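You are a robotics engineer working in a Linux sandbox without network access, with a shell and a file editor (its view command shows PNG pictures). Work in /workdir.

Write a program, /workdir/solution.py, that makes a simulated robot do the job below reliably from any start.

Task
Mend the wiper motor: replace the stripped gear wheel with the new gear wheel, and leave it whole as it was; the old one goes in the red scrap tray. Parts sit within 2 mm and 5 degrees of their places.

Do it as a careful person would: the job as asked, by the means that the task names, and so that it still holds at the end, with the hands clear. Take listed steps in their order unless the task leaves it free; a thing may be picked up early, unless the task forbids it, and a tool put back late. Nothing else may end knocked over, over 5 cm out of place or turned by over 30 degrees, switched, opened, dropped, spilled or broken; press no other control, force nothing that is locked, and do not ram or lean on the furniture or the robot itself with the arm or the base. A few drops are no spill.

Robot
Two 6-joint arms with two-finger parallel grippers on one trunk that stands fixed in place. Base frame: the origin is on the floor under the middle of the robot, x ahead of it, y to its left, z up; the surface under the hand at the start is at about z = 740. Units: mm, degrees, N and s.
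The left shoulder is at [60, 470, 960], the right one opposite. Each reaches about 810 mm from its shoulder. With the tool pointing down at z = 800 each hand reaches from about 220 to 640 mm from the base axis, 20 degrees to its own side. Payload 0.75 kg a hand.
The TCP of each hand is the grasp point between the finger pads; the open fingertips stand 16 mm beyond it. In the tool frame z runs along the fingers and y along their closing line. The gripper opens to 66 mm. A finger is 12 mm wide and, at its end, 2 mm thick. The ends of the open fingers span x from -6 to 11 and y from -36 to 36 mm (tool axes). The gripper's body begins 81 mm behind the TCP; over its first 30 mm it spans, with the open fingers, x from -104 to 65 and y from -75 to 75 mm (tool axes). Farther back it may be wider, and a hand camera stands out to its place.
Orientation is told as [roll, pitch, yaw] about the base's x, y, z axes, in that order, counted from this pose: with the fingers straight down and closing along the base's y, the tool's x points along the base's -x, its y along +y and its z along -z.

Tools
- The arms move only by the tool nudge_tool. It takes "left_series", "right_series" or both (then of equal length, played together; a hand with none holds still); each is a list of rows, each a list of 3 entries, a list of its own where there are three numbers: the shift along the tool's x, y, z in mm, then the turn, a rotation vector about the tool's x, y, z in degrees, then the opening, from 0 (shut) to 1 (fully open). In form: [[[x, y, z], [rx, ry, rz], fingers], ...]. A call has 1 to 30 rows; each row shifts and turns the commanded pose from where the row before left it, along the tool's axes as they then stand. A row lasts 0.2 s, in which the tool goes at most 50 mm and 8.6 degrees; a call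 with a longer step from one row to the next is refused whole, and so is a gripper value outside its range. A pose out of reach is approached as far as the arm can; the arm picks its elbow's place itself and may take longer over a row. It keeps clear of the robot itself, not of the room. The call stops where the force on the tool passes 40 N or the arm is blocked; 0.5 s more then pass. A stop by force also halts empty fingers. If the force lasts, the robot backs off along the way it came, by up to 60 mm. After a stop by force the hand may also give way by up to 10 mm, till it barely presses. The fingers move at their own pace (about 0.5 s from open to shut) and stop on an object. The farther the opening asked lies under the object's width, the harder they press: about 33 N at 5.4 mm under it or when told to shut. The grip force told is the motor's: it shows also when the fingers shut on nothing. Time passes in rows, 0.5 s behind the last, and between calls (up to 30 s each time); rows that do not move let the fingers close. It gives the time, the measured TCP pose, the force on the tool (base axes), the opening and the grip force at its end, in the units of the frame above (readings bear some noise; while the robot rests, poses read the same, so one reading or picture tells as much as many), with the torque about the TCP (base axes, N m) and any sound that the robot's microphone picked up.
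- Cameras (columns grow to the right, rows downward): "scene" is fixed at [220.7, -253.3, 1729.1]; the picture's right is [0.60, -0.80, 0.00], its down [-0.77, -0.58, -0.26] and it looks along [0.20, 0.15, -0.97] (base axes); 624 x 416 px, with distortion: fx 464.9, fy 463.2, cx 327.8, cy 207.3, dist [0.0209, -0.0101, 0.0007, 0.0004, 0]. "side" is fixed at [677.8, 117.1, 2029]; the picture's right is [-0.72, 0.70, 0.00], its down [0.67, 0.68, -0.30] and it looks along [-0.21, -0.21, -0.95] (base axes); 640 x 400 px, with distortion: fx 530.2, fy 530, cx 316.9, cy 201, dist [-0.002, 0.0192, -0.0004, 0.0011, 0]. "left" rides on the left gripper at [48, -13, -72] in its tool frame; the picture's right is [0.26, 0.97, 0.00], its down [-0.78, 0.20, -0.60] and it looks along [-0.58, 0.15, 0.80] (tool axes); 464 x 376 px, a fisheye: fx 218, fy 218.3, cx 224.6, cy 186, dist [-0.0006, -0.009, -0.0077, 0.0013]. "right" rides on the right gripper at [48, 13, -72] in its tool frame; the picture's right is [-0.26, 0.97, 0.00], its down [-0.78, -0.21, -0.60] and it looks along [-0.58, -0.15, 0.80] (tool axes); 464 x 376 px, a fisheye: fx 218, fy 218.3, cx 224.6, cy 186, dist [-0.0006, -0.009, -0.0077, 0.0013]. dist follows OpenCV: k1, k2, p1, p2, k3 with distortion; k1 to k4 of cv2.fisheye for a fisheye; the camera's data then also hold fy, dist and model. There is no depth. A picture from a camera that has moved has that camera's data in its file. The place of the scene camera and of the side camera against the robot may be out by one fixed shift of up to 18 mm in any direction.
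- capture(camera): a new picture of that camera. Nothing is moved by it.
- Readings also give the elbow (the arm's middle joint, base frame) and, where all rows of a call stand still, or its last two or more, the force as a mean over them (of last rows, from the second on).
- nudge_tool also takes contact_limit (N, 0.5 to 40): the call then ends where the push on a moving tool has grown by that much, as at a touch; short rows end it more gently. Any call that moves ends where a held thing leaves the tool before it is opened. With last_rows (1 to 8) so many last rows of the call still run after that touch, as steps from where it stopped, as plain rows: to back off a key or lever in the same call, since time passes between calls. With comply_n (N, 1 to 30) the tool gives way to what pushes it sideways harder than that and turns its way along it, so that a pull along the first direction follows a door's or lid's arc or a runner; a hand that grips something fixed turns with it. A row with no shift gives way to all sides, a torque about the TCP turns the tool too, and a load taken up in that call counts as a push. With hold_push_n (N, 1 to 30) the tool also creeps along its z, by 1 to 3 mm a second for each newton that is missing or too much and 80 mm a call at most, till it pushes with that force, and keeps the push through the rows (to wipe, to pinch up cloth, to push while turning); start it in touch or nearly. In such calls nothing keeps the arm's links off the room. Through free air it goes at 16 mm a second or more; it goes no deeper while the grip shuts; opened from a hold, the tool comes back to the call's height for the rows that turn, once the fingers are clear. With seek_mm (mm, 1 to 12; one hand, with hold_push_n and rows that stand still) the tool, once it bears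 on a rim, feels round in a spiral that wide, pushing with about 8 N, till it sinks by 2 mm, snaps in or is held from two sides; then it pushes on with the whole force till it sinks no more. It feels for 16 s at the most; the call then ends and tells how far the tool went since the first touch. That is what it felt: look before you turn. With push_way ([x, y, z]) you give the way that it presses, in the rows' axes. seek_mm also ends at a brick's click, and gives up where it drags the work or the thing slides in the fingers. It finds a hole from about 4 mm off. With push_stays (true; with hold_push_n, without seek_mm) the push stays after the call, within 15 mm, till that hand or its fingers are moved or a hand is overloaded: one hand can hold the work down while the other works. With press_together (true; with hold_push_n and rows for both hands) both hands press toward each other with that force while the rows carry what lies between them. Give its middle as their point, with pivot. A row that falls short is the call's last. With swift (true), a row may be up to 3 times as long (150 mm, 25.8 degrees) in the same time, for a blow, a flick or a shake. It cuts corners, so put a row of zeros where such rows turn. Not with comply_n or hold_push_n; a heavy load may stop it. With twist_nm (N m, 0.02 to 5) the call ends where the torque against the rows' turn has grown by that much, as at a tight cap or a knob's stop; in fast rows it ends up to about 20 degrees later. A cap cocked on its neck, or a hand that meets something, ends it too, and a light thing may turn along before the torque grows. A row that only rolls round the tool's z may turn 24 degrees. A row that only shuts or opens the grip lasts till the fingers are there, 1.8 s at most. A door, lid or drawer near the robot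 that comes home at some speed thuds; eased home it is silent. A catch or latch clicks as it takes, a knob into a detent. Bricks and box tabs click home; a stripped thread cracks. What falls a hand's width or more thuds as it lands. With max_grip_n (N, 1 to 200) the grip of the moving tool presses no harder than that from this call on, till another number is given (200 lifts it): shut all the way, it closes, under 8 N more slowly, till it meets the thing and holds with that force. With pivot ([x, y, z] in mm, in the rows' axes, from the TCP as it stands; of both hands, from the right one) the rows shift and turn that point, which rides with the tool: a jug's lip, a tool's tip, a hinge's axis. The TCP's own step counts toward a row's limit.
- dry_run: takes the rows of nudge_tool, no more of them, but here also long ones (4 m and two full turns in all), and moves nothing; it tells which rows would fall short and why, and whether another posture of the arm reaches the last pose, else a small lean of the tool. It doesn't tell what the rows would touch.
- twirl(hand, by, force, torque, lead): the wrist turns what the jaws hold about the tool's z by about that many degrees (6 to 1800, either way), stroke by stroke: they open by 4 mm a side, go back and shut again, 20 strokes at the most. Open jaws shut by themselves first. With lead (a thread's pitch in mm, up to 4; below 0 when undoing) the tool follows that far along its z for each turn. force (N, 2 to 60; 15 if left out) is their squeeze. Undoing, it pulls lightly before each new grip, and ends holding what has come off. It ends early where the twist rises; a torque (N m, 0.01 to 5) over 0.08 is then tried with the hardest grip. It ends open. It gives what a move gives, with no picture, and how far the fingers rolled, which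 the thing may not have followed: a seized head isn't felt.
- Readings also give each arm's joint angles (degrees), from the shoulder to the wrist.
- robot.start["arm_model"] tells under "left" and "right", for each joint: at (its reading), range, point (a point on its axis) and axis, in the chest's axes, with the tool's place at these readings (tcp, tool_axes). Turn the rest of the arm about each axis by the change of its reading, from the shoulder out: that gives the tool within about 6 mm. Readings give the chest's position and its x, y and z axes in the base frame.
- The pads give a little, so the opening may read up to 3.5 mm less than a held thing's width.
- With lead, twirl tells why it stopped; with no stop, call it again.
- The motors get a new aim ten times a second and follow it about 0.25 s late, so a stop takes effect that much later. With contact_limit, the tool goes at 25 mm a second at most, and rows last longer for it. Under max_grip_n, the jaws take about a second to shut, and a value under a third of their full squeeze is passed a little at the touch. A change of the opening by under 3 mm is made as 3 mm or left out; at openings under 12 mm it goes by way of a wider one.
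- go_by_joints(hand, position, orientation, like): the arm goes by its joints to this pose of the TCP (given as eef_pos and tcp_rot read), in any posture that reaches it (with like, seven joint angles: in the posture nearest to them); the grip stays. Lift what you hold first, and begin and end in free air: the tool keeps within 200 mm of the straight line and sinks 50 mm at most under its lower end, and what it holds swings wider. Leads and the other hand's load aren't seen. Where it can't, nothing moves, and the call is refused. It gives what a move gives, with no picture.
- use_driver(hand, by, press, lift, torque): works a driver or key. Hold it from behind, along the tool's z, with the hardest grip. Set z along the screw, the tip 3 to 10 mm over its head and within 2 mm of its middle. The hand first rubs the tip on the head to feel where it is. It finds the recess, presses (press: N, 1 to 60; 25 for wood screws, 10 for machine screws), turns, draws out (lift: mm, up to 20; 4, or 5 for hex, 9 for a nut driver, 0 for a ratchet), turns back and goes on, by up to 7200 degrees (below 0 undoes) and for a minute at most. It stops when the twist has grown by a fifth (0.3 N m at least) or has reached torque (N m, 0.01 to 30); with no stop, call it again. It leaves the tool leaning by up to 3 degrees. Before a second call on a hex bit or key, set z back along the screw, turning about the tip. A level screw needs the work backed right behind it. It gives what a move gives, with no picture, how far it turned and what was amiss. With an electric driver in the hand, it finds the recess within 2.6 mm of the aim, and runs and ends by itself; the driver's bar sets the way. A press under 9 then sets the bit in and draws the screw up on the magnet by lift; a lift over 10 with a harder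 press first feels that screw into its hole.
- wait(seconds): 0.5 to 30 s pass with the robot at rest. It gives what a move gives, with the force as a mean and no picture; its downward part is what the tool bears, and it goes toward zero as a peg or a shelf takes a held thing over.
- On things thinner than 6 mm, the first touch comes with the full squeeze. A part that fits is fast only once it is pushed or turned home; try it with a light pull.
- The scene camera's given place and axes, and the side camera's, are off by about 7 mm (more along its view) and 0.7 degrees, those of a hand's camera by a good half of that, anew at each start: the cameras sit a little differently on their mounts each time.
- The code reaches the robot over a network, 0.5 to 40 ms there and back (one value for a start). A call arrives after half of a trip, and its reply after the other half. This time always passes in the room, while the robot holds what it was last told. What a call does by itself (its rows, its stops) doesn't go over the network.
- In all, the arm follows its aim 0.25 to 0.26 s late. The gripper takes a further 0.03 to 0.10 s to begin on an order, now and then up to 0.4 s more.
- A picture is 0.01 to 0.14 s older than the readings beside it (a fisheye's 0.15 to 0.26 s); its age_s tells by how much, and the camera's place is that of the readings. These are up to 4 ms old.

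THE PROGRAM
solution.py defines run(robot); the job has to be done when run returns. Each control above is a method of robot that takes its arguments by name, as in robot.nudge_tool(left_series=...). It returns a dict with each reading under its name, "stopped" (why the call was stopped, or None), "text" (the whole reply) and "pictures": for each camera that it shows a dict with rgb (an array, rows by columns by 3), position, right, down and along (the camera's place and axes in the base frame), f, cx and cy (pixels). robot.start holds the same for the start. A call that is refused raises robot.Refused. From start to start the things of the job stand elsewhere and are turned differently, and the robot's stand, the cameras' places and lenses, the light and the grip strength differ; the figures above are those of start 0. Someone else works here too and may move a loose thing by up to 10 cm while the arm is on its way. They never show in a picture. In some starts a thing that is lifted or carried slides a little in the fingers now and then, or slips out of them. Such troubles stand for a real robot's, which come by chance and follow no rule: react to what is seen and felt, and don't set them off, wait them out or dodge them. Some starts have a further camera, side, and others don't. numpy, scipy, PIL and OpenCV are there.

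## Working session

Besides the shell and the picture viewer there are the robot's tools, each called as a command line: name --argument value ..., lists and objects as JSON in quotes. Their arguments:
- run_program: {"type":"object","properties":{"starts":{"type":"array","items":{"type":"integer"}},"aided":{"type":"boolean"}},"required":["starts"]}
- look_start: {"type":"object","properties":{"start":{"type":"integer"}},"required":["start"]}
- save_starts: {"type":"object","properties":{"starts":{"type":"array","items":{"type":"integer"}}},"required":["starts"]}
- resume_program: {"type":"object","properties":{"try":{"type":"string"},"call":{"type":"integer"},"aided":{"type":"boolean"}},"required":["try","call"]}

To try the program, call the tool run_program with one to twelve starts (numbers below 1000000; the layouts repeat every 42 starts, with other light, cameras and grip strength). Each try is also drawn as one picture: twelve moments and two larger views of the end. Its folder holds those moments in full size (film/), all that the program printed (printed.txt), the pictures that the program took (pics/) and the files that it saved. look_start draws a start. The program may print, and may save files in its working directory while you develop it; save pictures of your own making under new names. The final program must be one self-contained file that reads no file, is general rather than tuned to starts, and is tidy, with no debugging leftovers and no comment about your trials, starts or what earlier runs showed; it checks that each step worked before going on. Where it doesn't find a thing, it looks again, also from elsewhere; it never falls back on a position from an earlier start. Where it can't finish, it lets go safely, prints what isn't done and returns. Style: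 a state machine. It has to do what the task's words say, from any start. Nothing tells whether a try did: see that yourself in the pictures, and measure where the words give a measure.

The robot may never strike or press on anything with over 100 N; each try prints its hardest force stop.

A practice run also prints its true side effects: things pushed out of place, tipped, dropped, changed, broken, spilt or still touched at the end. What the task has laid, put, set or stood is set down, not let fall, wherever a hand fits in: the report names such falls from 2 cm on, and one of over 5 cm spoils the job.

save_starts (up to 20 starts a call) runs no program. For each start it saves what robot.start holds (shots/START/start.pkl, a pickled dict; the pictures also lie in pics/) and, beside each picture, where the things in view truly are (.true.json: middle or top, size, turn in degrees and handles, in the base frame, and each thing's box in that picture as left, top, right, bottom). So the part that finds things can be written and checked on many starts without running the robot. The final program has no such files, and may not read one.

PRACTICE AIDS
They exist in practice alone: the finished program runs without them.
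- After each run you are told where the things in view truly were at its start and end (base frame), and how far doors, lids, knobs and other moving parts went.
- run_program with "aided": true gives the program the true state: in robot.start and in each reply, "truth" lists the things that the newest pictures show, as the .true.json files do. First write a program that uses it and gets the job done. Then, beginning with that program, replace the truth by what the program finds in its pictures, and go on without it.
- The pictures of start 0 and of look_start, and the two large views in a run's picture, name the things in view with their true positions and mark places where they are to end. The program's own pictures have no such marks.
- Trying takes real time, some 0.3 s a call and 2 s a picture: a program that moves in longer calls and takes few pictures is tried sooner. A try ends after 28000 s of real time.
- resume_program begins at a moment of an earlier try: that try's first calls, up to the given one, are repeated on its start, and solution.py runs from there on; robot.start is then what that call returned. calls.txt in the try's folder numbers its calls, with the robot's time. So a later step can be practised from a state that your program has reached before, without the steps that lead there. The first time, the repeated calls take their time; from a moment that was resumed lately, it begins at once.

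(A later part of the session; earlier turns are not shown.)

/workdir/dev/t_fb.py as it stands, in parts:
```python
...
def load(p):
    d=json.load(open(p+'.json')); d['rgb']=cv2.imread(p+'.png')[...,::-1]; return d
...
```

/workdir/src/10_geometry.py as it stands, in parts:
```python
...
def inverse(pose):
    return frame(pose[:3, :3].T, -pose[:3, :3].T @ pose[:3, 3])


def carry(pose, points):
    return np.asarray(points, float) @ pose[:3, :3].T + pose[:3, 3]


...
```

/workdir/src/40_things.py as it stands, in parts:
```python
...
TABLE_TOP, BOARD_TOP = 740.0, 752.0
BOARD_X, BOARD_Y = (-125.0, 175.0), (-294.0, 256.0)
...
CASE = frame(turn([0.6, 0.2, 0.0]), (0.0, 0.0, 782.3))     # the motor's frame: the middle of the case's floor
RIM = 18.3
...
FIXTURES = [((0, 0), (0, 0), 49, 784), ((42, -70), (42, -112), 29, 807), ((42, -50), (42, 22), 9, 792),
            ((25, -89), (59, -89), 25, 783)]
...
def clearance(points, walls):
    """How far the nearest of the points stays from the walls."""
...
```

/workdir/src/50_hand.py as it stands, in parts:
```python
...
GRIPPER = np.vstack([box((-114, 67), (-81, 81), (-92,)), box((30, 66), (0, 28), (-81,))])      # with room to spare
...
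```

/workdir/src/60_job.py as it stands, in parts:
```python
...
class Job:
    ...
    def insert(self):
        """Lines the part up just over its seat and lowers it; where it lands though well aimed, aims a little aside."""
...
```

```bash
cd /workdir && cat dev/tail.py; ls runs/041_start42025 runs/041_start42025/pics | head -30; head -50 runs/041_start42025/printed.txt | cut -c1-300; grep -n "== " runs/041_start42025/trace.txt | head -80
```

```text
# ---- dev logging
import pickle, traceback, zlib
np.set_printoptions(suppress=True, linewidth=250, precision=1)
LOG, TR = [], []
def _say(*a): TR.append(' '.join(str(x) for x in a))
_NAMES = {'stripped gear wheel': 'stripped gear wheel', 'new gear wheel': 'new gear wheel', 'contact disc': 'contact disc', 'cover': 'gear case cover', 'scrap tray': 'red scrap tray'}
class _Spy:
    def __init__(s, r): s.r = r; s.start = r.start; s.Refused = r.Refused; s.last = None; s.n = 0; s.t = 0
    def __getattr__(s, k):
        def f(**kw):
            s.n += 1
            rep = getattr(s.r, k)(**kw)
            if k == 'capture': s.last = rep
            s.t = rep.get('time', s.t)
            x = [l for l in rep.get('text', '').split('\n') if not l.startswith(('left_', 'right_', 'chest', 'time', 'right joints allow', 'left joints allow')) and k != 'capture' and 'every row' not in l]
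            if x: _say('   REPLY', s.n, ' | '.join(x)[:170])
            return rep
        return f
def _wrap(cls, name, after):
    old = getattr(cls, name)
    def f(s, *a, **k):
        r = old(s, *a, **k); after(s, r, *a, **k); return r
    setattr(cls, name, f)
_STATE = ['']; _LM = [None]; _MS = []
_fit = fit
def fit(bodies, prior, reaches):
    r = _fit(bodies, prior, reaches)
    if len(prior) == 12: _LM[0] = '%.2f/%d' % (r.found.sum() / max(50, r.sought.sum()), r.found[1])
    return r
def _match(s, r, thing, *a, **k): _MS.append((thing.name[:3], round(float(r[1]), 2)))
def _look(s, r):
    rep = s.robot.last; p = dict(rep['pictures']['right']); p['rgb'] = cv2.imencode('.png', np.asarray(p['rgb'], np.uint8))[1]
    LOG.append(dict(tag=_STATE[0], pic=p, tip=s.tip, cam=s.camera, read=s.arm.pose, q=s.arm.joints, gap=s.arm.gap, truth=rep.get('truth'), motor=s.motor, load=s.load and s.load.name, hold=s.hold, handle=s.handle and tuple(s.handle), poses={t.name: t.pose for t in s.things}, call=s.robot.n, base=s.base, bias=s.arm.bias, seated=[t.name for t in s.things if t.seated]))
    x = ''
    if s.load:
        x = f"{s.load.name[:3]} foot {s.load_in(s.motor)} ax {np.degrees((inverse(s.motor) @ s.load.pose)[:2, 2])} hold {carry(s.hold, s.handle.middle)} {np.degrees(s.hold[:2, 2])}"
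    tr = ' '.join(f"{t['name'][:1]}{[int(v) for v in t['centre']]}/{t['tilt']}" for t in rep.get('truth') or [] if t['name'] in ('wiper motor', _NAMES.get(_JOB[0].part and _JOB[0].part.name)))
    _say(len(LOG) - 1, f'c{s.robot.n}', _STATE[0], 'tip', s.tip[:3, 3], 'err', s.error, 'bias', s.arm.bias, 'lm', _LM[0], 'mot', difference(CASE, s.motor), 'F', np.array(s.arm.reply['right_contact_force']), 'g', s.arm.gap, x, _MS[-3:], tr); _MS.clear()
def _seen(s, r, thing, *a, **k): _say('     ', thing.name, r, sorted(m[1] for m in _MS)[::-1][:4], None if thing.pose is None else (thing.middle(), np.degrees(thing.pose[:2, 2]))); _MS.clear()
def _move(s, r, goal, pace=25, push=None): _say('        miss', difference(goal, s.pose), 'p', pace, 'push', None if push is None else -push[2], 'drift', s.drift.round(2).tolist(), 'heave %.1f' % s.heave)
_wrap(Hand, 'match', _match); _wrap(Hand, 'look', _look); _wrap(Hand, 'find_board', _look)
def _home(s, r, part):
    seat = s.seat_of(part); pose, share = s.hand.match(part, seat, (2, 2, 2, 2, 2, 0.1), (8, 4, 2, 2)); _say('   HOME', part.name, r, round(share, 2), part.middle(pose) - part.middle(seat), round(angle(pose[:3, 2], seat[:3, 2]), 1), s.hand.arm.sounds[-30:].replace('\n', ' '))
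_wrap(Job, 'sits_home', _home)
_wrap(Hand, 'follow', _seen); _wrap(Hand, 'recognise', _seen); _wrap(Arm, 'move', _move)
_JOB = [None]; _SEQ = []; MOVES = []
_mv = Arm.move
def _logged(s, goal, pace=25.0, push=None):
    d = dict(side=s.side, q0=s.joints - s.bias, goal=s.solve(goal, s.joints)[0] - s.bias, drift=s.drift.copy(), heave=s.heave, pace=pace, push=push, tag=_STATE[0], c0=s.solve(s.command, s.joints)[0], reach=length((goal[:3, 3] - s.shoulder)[:2]), way=difference(s.pose, goal))
    _mv(s, goal, pace, push)
    d.update(q1=s.joints - s.bias, miss=difference(goal, s.pose), c1=s.solve(s.command, s.joints)[0], F=s.reply[s.side + '_contact_force']); MOVES.append(d)
Arm.move = _logged
def _state(name):
    old = getattr(Job, name)
    def f(s):
        _STATE[0] = name; _say('==', name, s.part and s.part.name, 't', s.robot.t)
        if name not in ('plan', 'grasp', 'draw_out', 'pick_up', 'push_home', 'let_go', 'check', 'line_up', 'make_room', 'find_motor', 'find_things'): _SEQ.append(f"{name[:4]}:{s.part.name[:3] if s.part else ''}")
        return old(s)
    setattr(Job, name, f)
for _n in 'make_room find_motor find_things plan approach grasp draw_out pick_up park scrap line_up insert push_home let_go check recover withdraw give_up lower'.split():
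    if hasattr(Job, _n): _state(_n)
def run(robot):
    try:
        _JOB[0] = Job(_Spy(robot)); _JOB[0].run()
    except Exception:
        print(traceback.format_exc()[-900:])
    finally:
        print(' '.join(_SEQ), 'looks', len(LOG))
        pickle.dump(LOG, open('log.pkl', 'wb')); pickle.dump(MOVES, open('moves.pkl', 'wb')); open('trace.txt', 'w').write('\n'.join(TR) + '\n')
runs/041_start42025:
calls.txt
film
film.png
log.pkl
moves.pkl
pics
printed.txt
solution.py
trace.txt

runs/041_start42025/pics:
000_left.json
000_left.png
000_right.json
000_right.png
000_scene.json
000_scene.png
000_side.json
000_side.png
006_right.json
006_right.png
007_right.json
007_right.png
011_right.json
011_right.png
014_right.json
014_right.png
018_right.json
018_right.png
stopped: the arm was held up
stopped: the arm was held up
stopped: the arm was held up
stopped: the arm was held up
stopped: the arm was held up
stopped: the arm was held up
stopped: the arm was held up
stopped: the arm was held up
stopped: the arm was held up
stopped: the arm was held up
stopped: the arm was held up
stopped: the arm was held up
cannot go on (Failed): too many attempts
not done: the new gear wheel is not in its place; the contact disc is not in its place; the cover is not in its place; the stripped gear wheel is not in the scrap tray
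appr:cov park:cov appr:con park:con [con 0/0] TOPPLE appr:con park:con [con 180/180] appr:con reco:con [con 180/180] appr:con reco:con [con 180/180] appr:con reco:con [con 180/180] appr:con reco:con [con 180/180] TOPPLE appr:cov [cov 0/0] appr:con reco:con [con 180/180] appr:con reco:con [con 180/18
1:== make_room None t 0
3:== find_motor None t 4.2
10:== find_things None t 14.4
21:== plan None t 27.9
22:== approach cover t 27.9
25:== grasp cover t 33.2
33:== draw_out cover t 41.2
40:== park cover t 47.3
48:== let_go cover t 59.7
51:== check cover t 65.5
56:== plan cover t 70.0
57:== approach contact disc t 70.0
60:== grasp contact disc t 74.5
68:== draw_out contact disc t 82.2
74:== park contact disc t 87.4
82:== let_go contact disc t 100.2
85:== check contact disc t 106.0
90:== approach contact disc t 110.7
105:== grasp contact disc t 121.6
127:== pick_up contact disc t 135.1
130:== park contact disc t 137.8
138:== let_go contact disc t 156.3
141:== check contact disc t 162.1
149:== approach contact disc t 172.6
176:== grasp contact disc t 182.3
178:== recover contact disc t 185.7
180:== find_motor contact disc t 188.1
188:== find_things contact disc t 200.8
189:== approach contact disc t 200.8
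220:== grasp contact disc t 215.5
243:== recover contact disc t 235.5
245:== find_motor contact disc t 238.1
252:== find_things contact disc t 250.3
253:== approach contact disc t 250.3
284:== grasp contact disc t 263.9
286:== recover contact disc t 267.6
288:== find_motor contact disc t 269.9
296:== find_things contact disc t 282.8
297:== approach contact disc t 282.8
328:== grasp contact disc t 297.0
351:== recover contact disc t 317.2
353:== find_motor contact disc t 319.8
361:== find_things contact disc t 333.4
362:== approach cover t 333.4
370:== grasp cover t 345.9
394:== approach contact disc t 362.5
426:== grasp contact disc t 380.8
428:== recover contact disc t 384.4
430:== find_motor contact disc t 386.7
438:== find_things contact disc t 399.8
439:== approach contact disc t 399.8
470:== grasp contact disc t 414.4
493:== recover contact disc t 434.3
495:== find_motor contact disc t 436.8
502:== find_things contact disc t 449.0
503:== approach contact disc t 449.0
534:== grasp contact disc t 462.4
536:== recover contact disc t 465.9
538:== find_motor contact disc t 468.3
546:== find_things contact disc t 481.2
547:== approach contact disc t 481.2
578:== grasp contact disc t 495.3
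601:== recover contact disc t 515.5
603:== find_motor contact disc t 518.1
610:== find_things contact disc t 530.0
611:== approach contact disc t 530.0
640:== grasp contact disc t 542.9
642:== recover contact disc t 546.7
644:== find_motor contact disc t 549.1
652:== find_things contact disc t 562.0
653:== approach contact disc t 562.0
684:== grasp contact disc t 576.4
707:== recover contact disc t 596.3
709:== find_motor contact disc t 598.9
717:== find_things contact disc t 612.6
718:== approach contact disc t 612.6
749:== grasp contact disc t 626.0
751:== recover contact disc t 629.5
753:== find_motor contact disc t 631.9
761:== find_things contact disc t 644.8
```

```bash
cd /workdir && sed -n 138,245p runs/041_start42025/trace.txt | grep -v "would fall short" | sed 's/array(//g; s/  */ /g' | cut -c1-260
```

```text
== let_go contact disc t 156.3
 miss [ 0.5 0.3 -0.1 -0. -0. 0.1] p 25.0 push -0.0 drift [0.27, -0.44, 0.3, 0.36, -0.48, 0.38] heave 2.9
 miss [ 0.6 0.8 0.3 0.1 -0.1 -0. ] p 4 push None drift [0.28, -0.47, 0.43, 0.41, -0.52, 0.37] heave 3.0
== check contact disc t 162.1
 miss [-1.1 0.1 0.9 0.2 -0.2 0.4] p 12 push None drift [0.23, -0.41, 0.18, 0.83, -0.45, 0.03] heave 2.8
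 miss [-0.6 4.8 4.2 0.2 -0.5 0.2] p 25.0 push None drift [-0.0, -0.89, 0.66, 1.0, -0.93, -0.1] heave 2.8
44 c152 check tip [-76.3 73. 827.9] err [-0.3 -0.8 -1.6 0.1 -0.1 -0.4] bias [ 0. -0.1 -0.6 2.5 -1.3 -1. ] lm 0.84/77 mot [-0.5 0.1 -0. 0.2 0.3 0.1] F [-5.3 -8.1 -0.8] g 65.7 [] c[327, 12, 758]/180 w[441, -87, 778]/1
 contact disc False [0.18, 0.18, 0.04, 0.04] ([-75.4, 70.7, 774.3]), [-44.1, -35.7]))
 miss [ 0.6 3.6 -0.1 0.6 -0.3 0. ] p 25.0 push None drift [-0.06, -0.96, 0.97, 1.01, -0.64, -0.13] heave 3.0
45 c155 check tip [-141. 83.4 827.9] err [-0.1 -0.6 0.3 0.3 0.1 -0.1] bias [ 0. -0.1 -0.6 2.5 -1.3 -1. ] lm 0.81/55 mot [-0.5 0.1 -0. 0.2 0.3 0.1] F [0. 1.2 0.5] g 65.7 [('con', 0.15), ('con', 0.19), ('con', 0.14)] c[327, 12, 758]/180 w[441, -87, 778]/1
 contact disc True [0.91, 0.91] ([-100.3, 53.2, 756. ]), [0., 0.]))
== approach contact disc t 172.6
 miss [ 0.3 0.7 -0.3 0.3 -0.1 -0. ] p 25.0 push None drift [-0.05, -0.95, 0.89, 1.01, -0.44, -0.13] heave 3.0
46 c158 approach tip [-99.8 54.6 826.9] err [-0. 0.1 1.9 0.2 -0. -0.2] bias [ 0. -0.1 -0.5 2.5 -1.3 -1. ] lm 0.87/76 mot [-0.5 0. -0. 0.2 0.3 0.1] F [2.5 3.8 0.7] g 65.7 [] c[327, 12, 758]/180 w[441, -87, 778]/1
 contact disc True [0.9] ([-99.7, 53.2, 756. ]), [0., 0.]))
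 miss [ 0.5 -0.2 -4.9 -0.3 0.2 -0.5] p 25.0 push None drift [-0.02, -1.23, 0.84, 0.98, -0.19, -0.3] heave 3.0
47 c185 approach tip [-89.9 44.1 823.8] err [ 0.8 -0.3 -0.9 -0.4 -0.2 0.1] bias [ 0. -0.1 -0.5 2.5 -1.3 -0.9] lm 0.92/31 mot [-0.5 0. -0. 0.2 0.3 0.1] F [ 4.3 5.2 -0.6] g 65.7 [] c[327, 12, 758]/180 w[441, -87, 778]/1
== grasp contact disc t 182.3
 contact disc True [0.94] ([-99.8, 53. , 756. ]), [ 0., -0.]))
== recover contact disc t 185.7
 miss [ 0.8 -0.8 -4. -0.2 0. -0.2] p 12 push None drift [0.0, -0.07, -0.12, -0.0, 0.22, 0.07] heave 3.1
== find_motor contact disc t 188.1
 miss [-0. -0.4 -2. -0.1 0.1 0.2] p 12 push None drift [0.0, -0.15, 0.05, -0.0, 0.09, 0.15] heave 3.4
 miss [ 0.8 0.5 0.8 0.5 -0.3 -0.2] p 25.0 push None drift [0.07, -0.09, -0.07, -0.08, 0.09, 0.13] heave 3.2
48 c193 find_motor tip [-109.5 -133.7 952.4] err [-0. 0. 1. 0. -0.2 0. ] bias [ 0. -0.1 -0.6 2.5 -1.3 -0.9] lm 0.79/67 mot [-0.5 0. -0. 0.3 0.2 0. ] F [1.4 2.1 1.6] g 65.7 [] w[441, -87, 778]/1
 miss [-0.6 0.1 -0. 0.4 -0.3 -0.1] p 25.0 push None drift [0.06, 0.0, -0.36, -0.14, 0.43, 0.06] heave 3.0
49 c196 find_motor tip [-110.8 -200.6 949.3] err [-0.1 -0.3 0.5 0. -0.2 0. ] bias [ 0. -0.1 -0.6 2.5 -1.3 -0.9] lm 0.80/50 mot [-0.5 0. -0. 0.3 0.2 0. ] F [2.2 2.2 1.1] g 65.7 [] w[441, -87, 778]/1
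 miss [ 0.8 -0.1 0.4 -0.1 -0.1 -0.1] p 25.0 push None drift [0.06, -0.04, -0.25, -0.14, 0.35, -0.05] heave 3.0
50 c199 find_motor tip [-70.1 -90.1 920. ] err [-0.7 -0.1 -0.1 -0. 0. -0.1] bias [ 0. -0.1 -0.6 2.5 -1.3 -0.9] lm 0.86/69 mot [-0.5 -0. -0. 0.2 0.2 0.1] F [1.5 0.8 0.2] g 65.7 [] c[327, 12, 758]/180 w[441, -87, 778]/1
== find_things contact disc t 200.8
== approach contact disc t 200.8
 miss [ 1.7 -1.3 2.8 -0.2 -0.1 -0.2] p 25.0 push None drift [0.14, 0.07, -0.14, -0.14, 0.08, -0.11] heave 3.0
51 c202 approach tip [-97.8 51.6 828.2] err [-0.4 -0.1 -0.5 0.2 0. -0.1] bias [ 0. -0.1 -0.6 2.5 -1.3 -0.9] lm 0.92/82 mot [-0.5 -0. -0. 0.2 0.1 0.1] F [-4.3 -7.8 0.1] g 65.7 [] c[327, 12, 758]/180 w[441, -87, 778]/1
 miss [ 1. -0.7 -0.8 -0.4 -0.4 0.1] p 25.0 push None drift [0.09, -0.03, -0.03, -0.14, -0.04, -0.11] heave 3.0
52 c205 approach tip [-141.5 77.6 825.8] err [-0. -0.3 0.5 0.2 0.1 -0. ] bias [ 0. -0.1 -0.6 2.5 -1.3 -0.9] lm 0.85/59 mot [-0.5 -0. -0. 0.2 0.1 0.1] F [ 0.5 -0.2 0.5] g 65.7 [('con', 0.15), ('con', 0.2), ('con', 0.2)] c[327, 12, 758]/180 w[441, -87, 778]/1
 contact disc True [0.86, 0.86] ([-100. , 53.1, 756. ]), [0., 0.]))
 miss [ 2.1 0.7 -0.2 0.1 -0.4 0.1] p 25.0 push None drift [0.13, -0.08, 0.21, -0.01, -0.01, -0.04] heave 3.1
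53 c234 approach tip [-94.6 42. 823.3] err [ 0.4 -0.7 -1.7 -0.3 0.4 0.2] bias [ 0. -0.1 -0.6 2.5 -1.3 -0.9] lm 0.90/20 mot [-0.5 -0. -0. 0.2 0.1 0.1] F [-0.3 -1.5 0.2] g 65.7 [] c[327, 12, 758]/180 w[441, -87, 778]/1
== grasp contact disc t 215.5
 contact disc True [0.86] ([-99.6, 52.9, 756. ]), [ 0., -0.]))
 miss [ 0.5 0.7 1.6 0.2 -0.2 0.1] p 10 push None drift [0.12, 0.01, 0.21, -0.06, 0.03, 0.1] heave 3.1
54 c236 grasp tip [-98. 43.8 778.1] err [-0.6 -0.7 -1.4 -0.2 0.5 0.3] bias [ 0. -0.1 -0.6 2.5 -1.3 -0.9] lm 0.42/0 mot [-0.5 -0. -0. 0.2 0.1 0.1] F [-0.2 0.1 0.4] g 65.7 [] c[327, 12, 758]/180 w[441, -87, 778]/1
 contact disc True [0.85] ([-99.7, 52. , 756. ]), [ 0., -0.]))
 miss [-0.9 2.7 6.4 0.8 -0.7 0.5] p 4 push None drift [-0.02, 0.46, 0.06, -0.3, 0.15, 0.57] heave 3.1
55 c238 grasp tip [-101.5 52.3 771.8] err [-1. -0.7 -1.2 -0.3 0.5 0.1] bias [ 0. -0.1 -0.6 2.5 -1.3 -0.9] lm 0.40/0 mot [-0.5 -0. -0. 0.2 0.1 0.1] F [-3.4 -1. 7.3] g 65.5 [] c[327, 12, 758]/180 w[441, -87, 778]/1
 contact disc True [0.9] ([-99.8, 51.5, 756. ]), [ 0., -0.]))
 miss [-1.4 3.9 8.4 0.7 -0.7 0.7] p 4 push None drift [-0.23, 0.94, 0.1, -0.28, 0.15, 0.74] heave 3.1
56 c240 grasp tip [-103.1 56.9 768.6] err [-1. -0.7 -1.2 -0.3 0.5 0.3] bias [ 0. -0.1 -0.6 2.5 -1.3 -0.9] lm 0.40/0 mot [-0.5 -0. -0. 0.2 0.1 0.1] F [-8. -5.4 10. ] g 65.1 [] c[327, 12, 758]/180 w[441, -87, 778]/1
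 contact disc True [0.92] ([-99.8, 51.7, 756. ]), [ 0., -0.]))
 miss [-1. 4.5 8. 0.9 -0.9 0.7] p 4 push None drift [-0.44, 1.4, 0.15, -0.44, 0.17, 1.18] heave 3.1
57 c242 grasp tip [-102.9 57.7 768.5] err [-1.4 -0.7 -1.1 -0.3 0.6 0.1] bias [ 0. -0.1 -0.6 2.5 -1.3 -0.9] lm 0.40/0 mot [-0.5 -0. -0. 0.2 0.1 0.1] F [-8.6 -5.4 14. ] g 64.7 [] c[327, 12, 758]/180 w[442, -87, 778]/1
 contact disc True [0.9] ([-99.8, 51.8, 756. ]), [ 0., -0.]))
 miss [-1.5 4.3 8.4 0.8 -0.5 0.9] p 4 push None drift [-0.63, 1.82, 0.33, -0.44, -0.09, 1.41] heave 3.1
58 c244 grasp tip [-102.7 57.6 769. ] err [-0.9 -0.7 -1.2 -0.3 0.5 0.2] bias [ 0. -0.1 -0.6 2.5 -1.3 -0.9] lm 0.40/0 mot [-0.5 -0. -0. 0.2 0.1 0.1] F [-8.1 -4.4 17.2] g 64.9 [] c[327, 12, 758]/180 w[442, -87, 778]/1
 contact disc True [0.91] ([-99.6, 51.8, 756. ]), [ 0., -0.]))
 miss [-0.3 5.1 8.2 1.1 -0.6 0.8] p 4 push None drift [-0.76, 2.0, 0.56, -0.75, -0.27, 1.89] heave 3.1
59 c246 grasp tip [-102.3 58.3 769. ] err [-1.2 -0.7 -1.2 -0.3 0.6 0.2] bias [ 0. -0.1 -0.6 2.5 -1.3 -0.9] lm 0.42/0 mot [-0.5 -0. -0. 0.2 0.1 0.1] F [-10.8 -4.4 21. ] g 64.3 [] c[327, 12, 758]/180 w[442, -87, 778]/0
 contact disc True [0.88] ([-99.7, 51.9, 756. ]), [ 0., -0.]))
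 miss [-0.5 4.7 7.4 0.9 -1. 1. ] p 4 push None drift [-0.97, 2.0, 0.56, -0.76, -0.32, 2.0] heave 3.1
60 c248 grasp tip [-102.5 57.9 767.9] err [-1.5 -0.7 -1.1 -0.3 0.6 0.2] bias [ 0. -0.1 -0.6 2.5 -1.3 -0.9] lm 0.40/0 mot [-0.5 -0. -0. 0.2 0.1 0.1] F [-11.9 -3.3 23.1] g 64.3 [] c[328, 12, 758]/180 w[442, -87, 779]/0
 contact disc True [0.87] ([-99.8, 51.6, 756. ]), [ 0., -0.]))
== recover contact disc t 235.5
 miss [ 1.3 0.2 -0.1 0.2 -0.2 -0.3] p 12 push None drift [0.03, 0.01, -0.1, -0.16, 0.27, 0.11] heave 3.1
== find_motor contact disc t 238.1
```

```bash
cd /workdir && ls runs/041_start42025/film; sed -n 1,76p dev/src_flip/10_geometry.py; sed -n 85,142p dev/src_flip/40_things.py
```

```text
00_0s.png
01_22s.png
02_60s.png
03_82s.png
04_106s.png
05_158s.png
06_207s.png
07_289s.png
08_358s.png
09_449s.png
10_626s.png
11_689s.png
"""Mend the wiper motor: swap the stripped gear wheel for the new one and close the case again.

All places are told in the board's frame: its origin lies under the gear case, x runs across the board away
from the robot, y along it, and z is the height over the floor.  Each picture of the right hand's camera is
fitted to the board and the motor, which tells where the fingertips truly are.  Units: mm, degrees, N.
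"""
from collections import namedtuple
from contextlib import suppress
from itertools import product

import cv2
import numpy as np
from scipy.spatial.transform import Rotation

UP = np.array([0.0, 0.0, 1.0])


# ---------------------------------------------------------------------------------------------- geometry

def turn(rotvec):
    return Rotation.from_rotvec(rotvec, degrees=True).as_matrix()


def rotvec(matrix):
    return Rotation.from_matrix(matrix).as_rotvec(degrees=True)


def frame(axes=np.eye(3), origin=(0, 0, 0)):
    pose = np.eye(4)
    pose[:3, :3], pose[:3, 3] = axes, origin
    return pose


def inverse(pose):
    return frame(pose[:3, :3].T, -pose[:3, :3].T @ pose[:3, 3])


def carry(pose, points):
    return np.asarray(points, float) @ pose[:3, :3].T + pose[:3, 3]


def offset(pose, step):
    """The pose shifted by step[:3] and turned about its own origin by step[3:], both in the parent's axes."""
    step = np.asarray(step, float)
    axes = turn(step[3:]) @ pose[:3, :3] if len(step) > 3 else pose[:3, :3]
    return frame(axes, pose[:3, 3] + step[:3])


def difference(start, end):
    """The step with which offset() leads from start to end."""
    return np.r_[end[:3, 3] - start[:3, 3], rotvec(end[:3, :3] @ start[:3, :3].T)]


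def length(vector):
    return float(np.linalg.norm(vector))


def unit(vectors):
    return vectors / (np.linalg.norm(vectors, axis=-1, keepdims=True) + 1e-12)


def angle(a, b):
    return float(np.degrees(np.arccos(np.clip(unit(a) @ unit(b), -1, 1))))


def swing(a, b):
    """The shortest turn that takes direction a to direction b."""
    axis = np.cross(a, b)
    return turn(unit(axis if length(axis) > 1e-9 else np.cross(a, [0.6, 0.8, 0.0])) * angle(a, b))


def square(axes):
    u, _, vt = np.linalg.svd(np.asarray(axes, float))
    return u @ vt


def black(rgb):
    return ramp(brightness(rgb), 115, 90) * ramp(warmth(rgb), 0.14, 0.08) * ramp(np.abs(blueness(rgb)), 0.25, 0.15)


def board_outline(eye):
    edges = [far_side(side, eye) for side in rectangle(BOARD_X, BOARD_Y, BOARD_TOP, 8, yellow_inside)]
    edges += [near_side(side, eye) for side in rectangle(BOARD_X, BOARD_Y, BOARD_TOP, 8, shaded_outside)]
    for rest in RESTS:
        edges += [far_side(ring(rest, 13.4, 20, grey_inside), eye), near_side(ring(rest, 5.5, 12, darker_inside), eye)]
    return edges + rectangle((7.3, 15.4), (-107.2, -70.7), 782.3, 4, white_inside, 1)[:3]


def motor_outline(eye):
    """The label, the tops of two legs, and the rim of the gear case."""
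    edges = rectangle((35.9, 48.5), (-109.6, -62.8), 23.7, 3, white_inside, 1)
    for leg in ((-32.2, 27.05, 0.4), (-32.2, -27.0, 0.4)):
        edges += [ring(leg, 6.65, 12, grey_inside), ring(leg, 2.8, 12, darker_inside)]
    return edges + [ring((0, 0, RIM), 35.8, 50, grey_inside)]


def inland(x, y):
    """How far these places lie inside the board's edge."""
    return np.minimum.reduce([x - BOARD_X[0], BOARD_X[1] - x, y - BOARD_Y[0], BOARD_Y[1] - y])


def ground(x, y, margin=0.0):
    """The height of the board or the table at these places; the board counts from a margin inside its edge."""
    return np.where(inland(x, y) > margin, BOARD_TOP, TABLE_TOP)


def clearance(points, walls):
    """How far the nearest of the points stays from the walls."""
    least = np.inf
    for start, end, radius, top in walls:
        run, apart = np.subtract(end, start), points[:, :2] - start
        share = np.clip(apart @ run / (run @ run + 1e-9), 0, 1)
        aside = np.linalg.norm(apart - share[:, None] * run, axis=1) - radius
        least = min(least, np.maximum(aside, points[:, 2] - top).min())
    return least


def cloud(corners):
    """Corners and points between them, close enough together to follow the lens's bending."""
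    corners = np.array(corners, float)
    shares = np.linspace(0, 0.5, 3)[:, None]
    return (corners[:, None, None] + (corners[None, :, None] - corners[:, None, None]) * shares).reshape(-1, 3)


def box(xs, ys, zs):
    return cloud([(x, y, z) for x in xs for y in ys for z in zs])


BOARD_PIECES = [np.vstack([ring((x, y, z), 14, 12).points for z in (BOARD_TOP, top)]) for x, y, top in RESTS]
BOARD_PIECES.append(box((7, 77), (-108, -70), (BOARD_TOP, 783)))
MOTOR_PIECES = [box((16, 68), (-136, -50), (-25, 16)), box((32, 52), (-130, -50), (0, 24)),
                box((33, 51), (-50, 28), (-10, 9)), box((-39, -25), (-34, 34), (-30, 1))]
CASE_PIECES = [np.vstack([ring((0, 0, z), 36, 24).points for z in (-6, RIM)])]
```

View /workdir/runs/041_start42025/film.png

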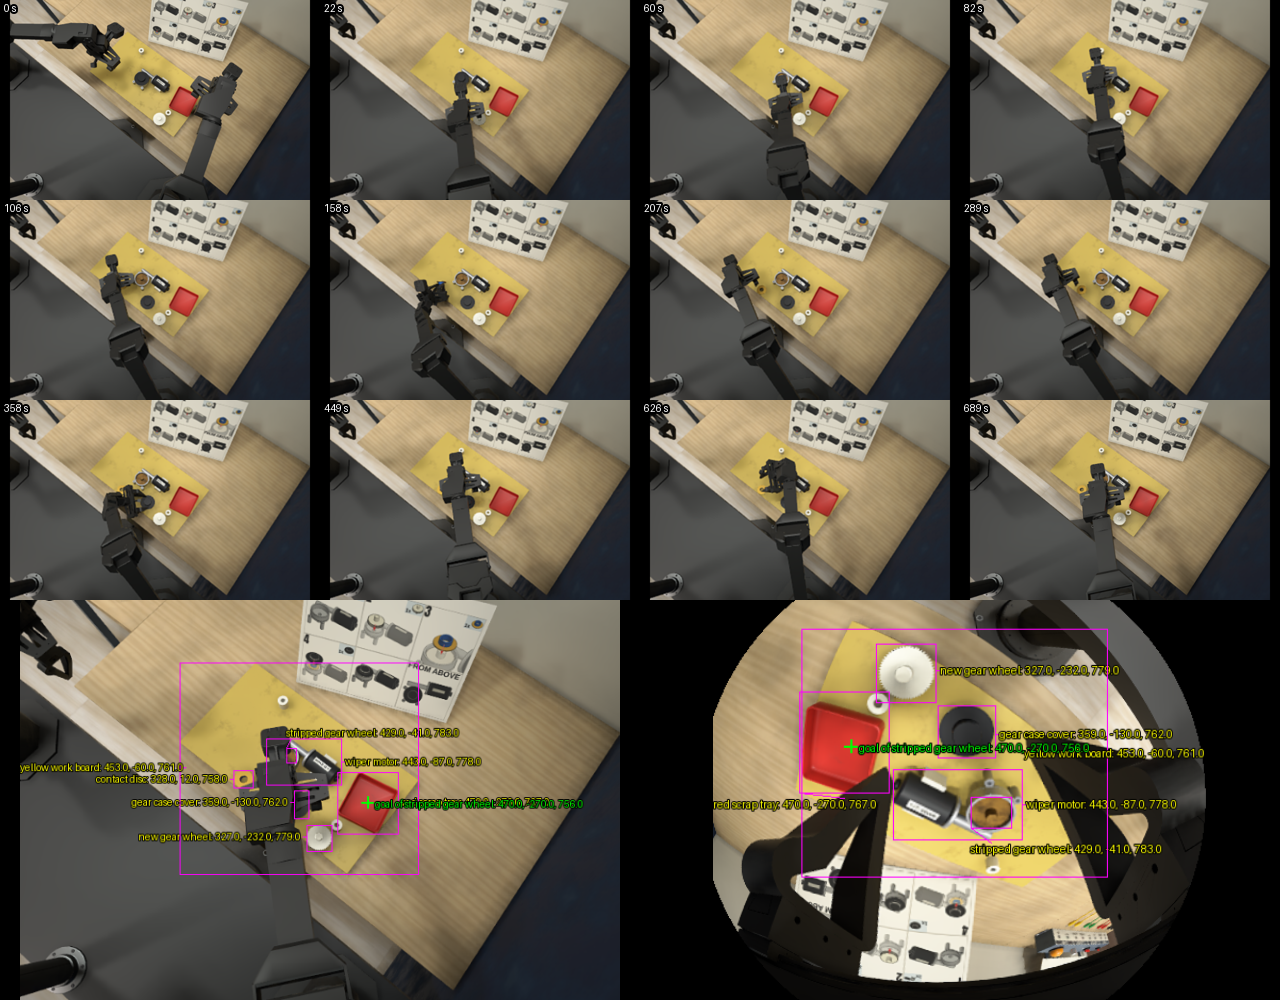

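```bash
cd /workdir && cat dev/src_flip/[1-6]0_*.py > /tmp/flip.py && cat > /tmp/q.py <<'E'
import sys, pickle; sys.path.insert(0,'/tmp')
from flip import *
np.set_printoptions(suppress=True, precision=1, linewidth=200)
L=pickle.load(open('runs/041_start42025/log.pkl','rb'))
for i in (47,53,54,55,56,60):
    t=L[i]['tip']; print(i, t[:3,3], 'x',t[:3,0].round(2).tolist(),'y',t[:3,1].round(2).tolist(),'z',t[:3,2].round(2).tolist(), 'q',L[i]['q'])
t=L[56]['tip']
P=carry(t,GRIPPER); 
print(P[np.argsort(P[:,2])[:6]])
print(clearance(P,FIXTURES)); print(FIXTURES); print(BOARD_X,BOARD_Y,BOARD_TOP,TABLE_TOP)
print('motor in tip', carry(inverse(t), carry(CASE,[(0,0,RIM),(0,0,30),(-32,27,0),(-32,-27,0)])))
print('cam', L[56]['cam'][:3,3])
E
python3 /tmp/q.py; sed -n 1,30p dev/src_flip/40_things.py
```

```text
47 [-89.9  44.1 823.8] x [-0.58, 0.5, 0.65] y [0.64, 0.77, -0.02] z [-0.51, 0.41, -0.76] q [45.  51.8 60.3 41.7 77.7 71.5]
53 [-94.6  42.  823.3] x [-0.27, 0.74, 0.61] y [0.94, 0.35, -0.0] z [-0.22, 0.57, -0.79] q [47.6 37.  87.5 47.7 47.5 85.5]
54 [-98.   43.8 778.1] x [-0.27, 0.74, 0.62] y [0.94, 0.35, 0.0] z [-0.21, 0.58, -0.79] q [47.9 42.1 88.6 53.5 43.  78.1]
55 [-101.5   52.3  771.8] x [-0.28, 0.73, 0.62] y [0.94, 0.35, 0.01] z [-0.21, 0.59, -0.78] q [48.9 43.3 87.8 54.6 41.8 77.2]
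56 [-103.1   56.9  768.6] x [-0.29, 0.73, 0.62] y [0.93, 0.36, 0.01] z [-0.21, 0.59, -0.78] q [49.3 44.2 86.8 54.4 41.8 77.5]
60 [-102.5   57.9  767.9] x [-0.29, 0.73, 0.62] y [0.93, 0.36, 0.02] z [-0.21, 0.59, -0.78] q [49.3 44.5 86.4 54.4 41.8 77.1]
[[-126.8 -108.8  768.6]
 [-126.8 -108.8  768.6]
 [-126.8 -108.8  768.6]
 [-126.8 -108.8  768.6]
 [-126.8 -108.8  768.6]
 [-126.8 -108.8  768.6]]
-3.484144426031957
[((0, 0), (0, 0), 49, 784), ((42, -70), (42, -112), 29, 807), ((42, -50), (42, 22), 9, 792), ((25, -89), (59, -89), 25, 783), (array([33.,  0.]), array([33.,  0.]), 4, 801), (array([30.5, 12.6]), array([30.5, 12.6]), 4, 801), (array([23.3, 23.3]), array([23.3, 23.3]), 4, 801), (array([12.6, 30.5]), array([12.6, 30.5]), 4, 801), (array([ 0., 33.]), array([ 0., 33.]), 4, 801), (array([-12.6,  30.5]), array([-12.6,  30.5]), 4, 801), (array([-23.3,  23.3]), array([-23.3,  23.3]), 4, 801), (array([-30.5,  12.6]), array([-30.5,  12.6]), 4, 801), (array([-33.,   0.]), array([-33.,   0.]), 4, 801), (array([-30.5, -12.6]), array([-30.5, -12.6]), 4, 801), (array([-23.3, -23.3]), array([-23.3, -23.3]), 4, 801), (array([-12.6, -30.5]), array([-12.6, -30.5]), 4, 801), (array([ -0., -33.]), array([ -0., -33.]), 4, 801), (array([ 12.6, -30.5]), array([ 12.6, -30.5]), 4, 801), (array([ 23.3, -23.3]), array([ 23.3, -23.3]), 4, 801), (array([ 30.5, -12.6]), array([ 30.5, -12.6]), 4, 801), ((-50.4, -204.2), (-50.4, -204.2), 14, 779.0), ((125.2, 111.3), (125.2, 111.3), 14, 779.0)]
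(-125.0, 175.0) (-294.0, 256.0) 752.0 740.0
motor in tip [[-51.3  76.6 -80.1]
 [-44.1  76.8 -89.3]
 [-33.4  56.1 -43.4]
 [-73.1  36.9 -74.6]]
cam [ 46.8  10.7 -94.3]
# ------------------------------------------------------------------------------- the board and the motor

TABLE_TOP, BOARD_TOP = 740.0, 752.0
BOARD_X, BOARD_Y = (-125.0, 175.0), (-294.0, 256.0)
RESTS = [(-50.4, -204.2, 779.0), (125.2, 111.3, 779.0)]
CASE = frame(turn([0.6, 0.2, 0.0]), (0.0, 0.0, 782.3))     # the motor's frame: the middle of the case's floor
RIM = 18.3
BORE = ring((0, 0, 0), 2.5, 12).points

# What stands on the board for good, as upright walls with round ends: start, end, radius, top.
FIXTURES = [((0, 0), (0, 0), 49, 784), ((42, -70), (42, -112), 29, 807), ((42, -50), (42, 22), 9, 792),
            ((25, -89), (59, -89), 25, 783)]
FIXTURES += [(point[:2], point[:2], 4, 801) for point in ring((0, 0, 0), 33, 16).points]
FIXTURES += [(rest[:2], rest[:2], 14, rest[2]) for rest in RESTS]


def yellow_inside(inner, outer):
    return ((warmth(inner) - warmth(outer) > 0.05) & (yellowness(inner) > 0.075) & (redness(outer) < 0.2)
            & (brightness(inner) > 70) & (brightness(outer) > 50))


def shaded_outside(inner, outer):
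    return (yellowness(inner) > 0.075) & (brightness(outer) < 0.85 * brightness(inner)) | yellow_inside(inner, outer)


def grey_inside(inner, outer):
    return (warmth(outer) - warmth(inner) > 0.06) & (warmth(inner) < 0.16)


def white_inside(inner, outer):
```

```bash
cd /workdir && python3 -c "
from PIL import Image
a=Image.open('runs/041_start42025/film/10_626s.png'); print(a.size)
b=Image.open('runs/041_start42025/film/05_158s.png'); c=Image.open('runs/041_start42025/film/08_358s.png')
W=Image.new('RGB',(1500,600))
for i,x in enumerate((a,b,c)):
    W.paste(x.crop((130,90,380,390)).resize((500,600),Image.LANCZOS),(500*i,0))
W.save('dev/a.png')"
```

```text
(640, 400)
```

View /workdir/dev/a.png

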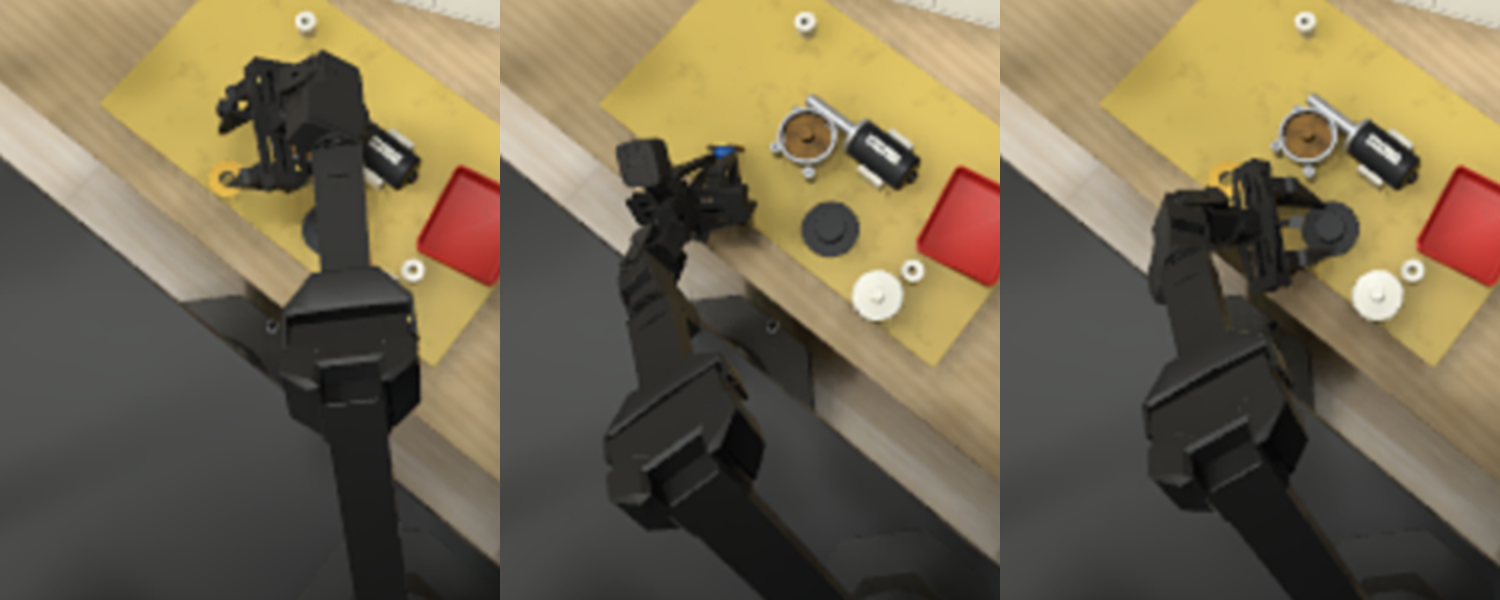

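```bash
cd /workdir && cat runs/041_start42001/printed.txt | cut -c1-1500; grep -n "== " runs/041_start42001/trace.txt | awk '{print $1,$2,$3}' | tr '\n' ';' | cut -c1-5000
```

```text
stopped: the arm was held up
stopped: the arm was held up
stopped: stopped in row 5 (right hand): the held thing left the tool; the commanded pose is now the measured one
stopped: the arm was held up
stopped: the arm was held up
stopped: the arm was held up
stopped: stopped in row 8 (right hand): the force on the tool passed its limit at 40 N (the readings are from after the stop); the commanded pose is now the measured one
not done: the new gear wheel is not in its place; the contact disc is not in its place; the cover is not in its place; the stripped gear wheel is not in the scrap tray
appr:cov park:cov appr:con park:con [con 0/0] TOPPLE appr:con reco:con [con 0/0] TOPPLE appr:cov park:cov [cov 180/180] appr:cov park:cov [cov 180/180] appr:cov [cov 180/180] appr:cov park:cov [cov 180/180] appr:cov park:cov [cov 180/180] TOPPLE appr:con reco:con [con 0/0] appr:cov park:cov [cov 180/180] appr:cov park:cov [cov 180/180] appr:cov park:cov reco:cov [cov 180/180] appr:cov reco:cov [cov 180/180] TOPPLE appr:cov reco:cov [cov 180/180] appr:cov reco:cov [cov 180/180] appr:cov [cov 180/180] appr:cov park:cov [cov 180/180] appr:cov reco:cov [cov 180/180] with:cov looks 220
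1:== make_room None;3:== find_motor None;10:== find_things None;21:== plan None;22:== approach cover;25:== grasp cover;35:== draw_out cover;46:== park cover;54:== let_go cover;57:== check cover;62:== plan cover;63:== approach contact;66:== grasp contact;80:== draw_out contact;88:== park contact;96:== let_go contact;99:== check contact;104:== approach contact;129:== grasp contact;134:== recover contact;136:== find_motor contact;143:== find_things contact;144:== approach cover;177:== grasp cover;199:== pick_up cover;202:== park cover;289:== let_go cover;292:== check cover;300:== approach cover;320:== grasp cover;342:== pick_up cover;345:== park cover;375:== let_go cover;379:== check cover;387:== approach cover;405:== grasp cover;411:== approach cover;435:== grasp cover;451:== pick_up cover;454:== park cover;486:== let_go cover;490:== check cover;498:== approach cover;518:== grasp cover;537:== pick_up cover;540:== park cover;557:== let_go cover;561:== check cover;569:== approach contact;595:== grasp contact;600:== recover contact;602:== find_motor contact;609:== find_things contact;610:== approach cover;633:== grasp cover;646:== pick_up cover;649:== park cover;667:== let_go cover;671:== check cover;679:== approach cover;701:== grasp cover;726:== pick_up cover;729:== park cover;747:== let_go cover;751:== check cover;759:== approach cover;776:== grasp cover;798:== pick_up cover;801:== park cover;813:== recover cover;814:== let_go cover;817:== check cover;824:== approach cover;843:== grasp cover;866:== recover cover;868:== find_motor cover;875:== find_things cover;876:== approach cover;898:== grasp cover;921:== recover cover;923:== find_motor cover;930:== find_things cover;931:== approach cover;953:== grasp cover;976:== recover cover;978:== find_motor cover;986:== find_things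 cover;987:== approach cover;1009:== grasp cover;1033:== approach cover;1056:== grasp cover;1069:== pick_up cover;1072:== park cover;1089:== let_go cover;1093:== check cover;1101:== approach cover;1118:== grasp cover;1121:== recover cover;1124:== find_motor cover;1135:== find_things cover;1136:== withdraw cover;
```

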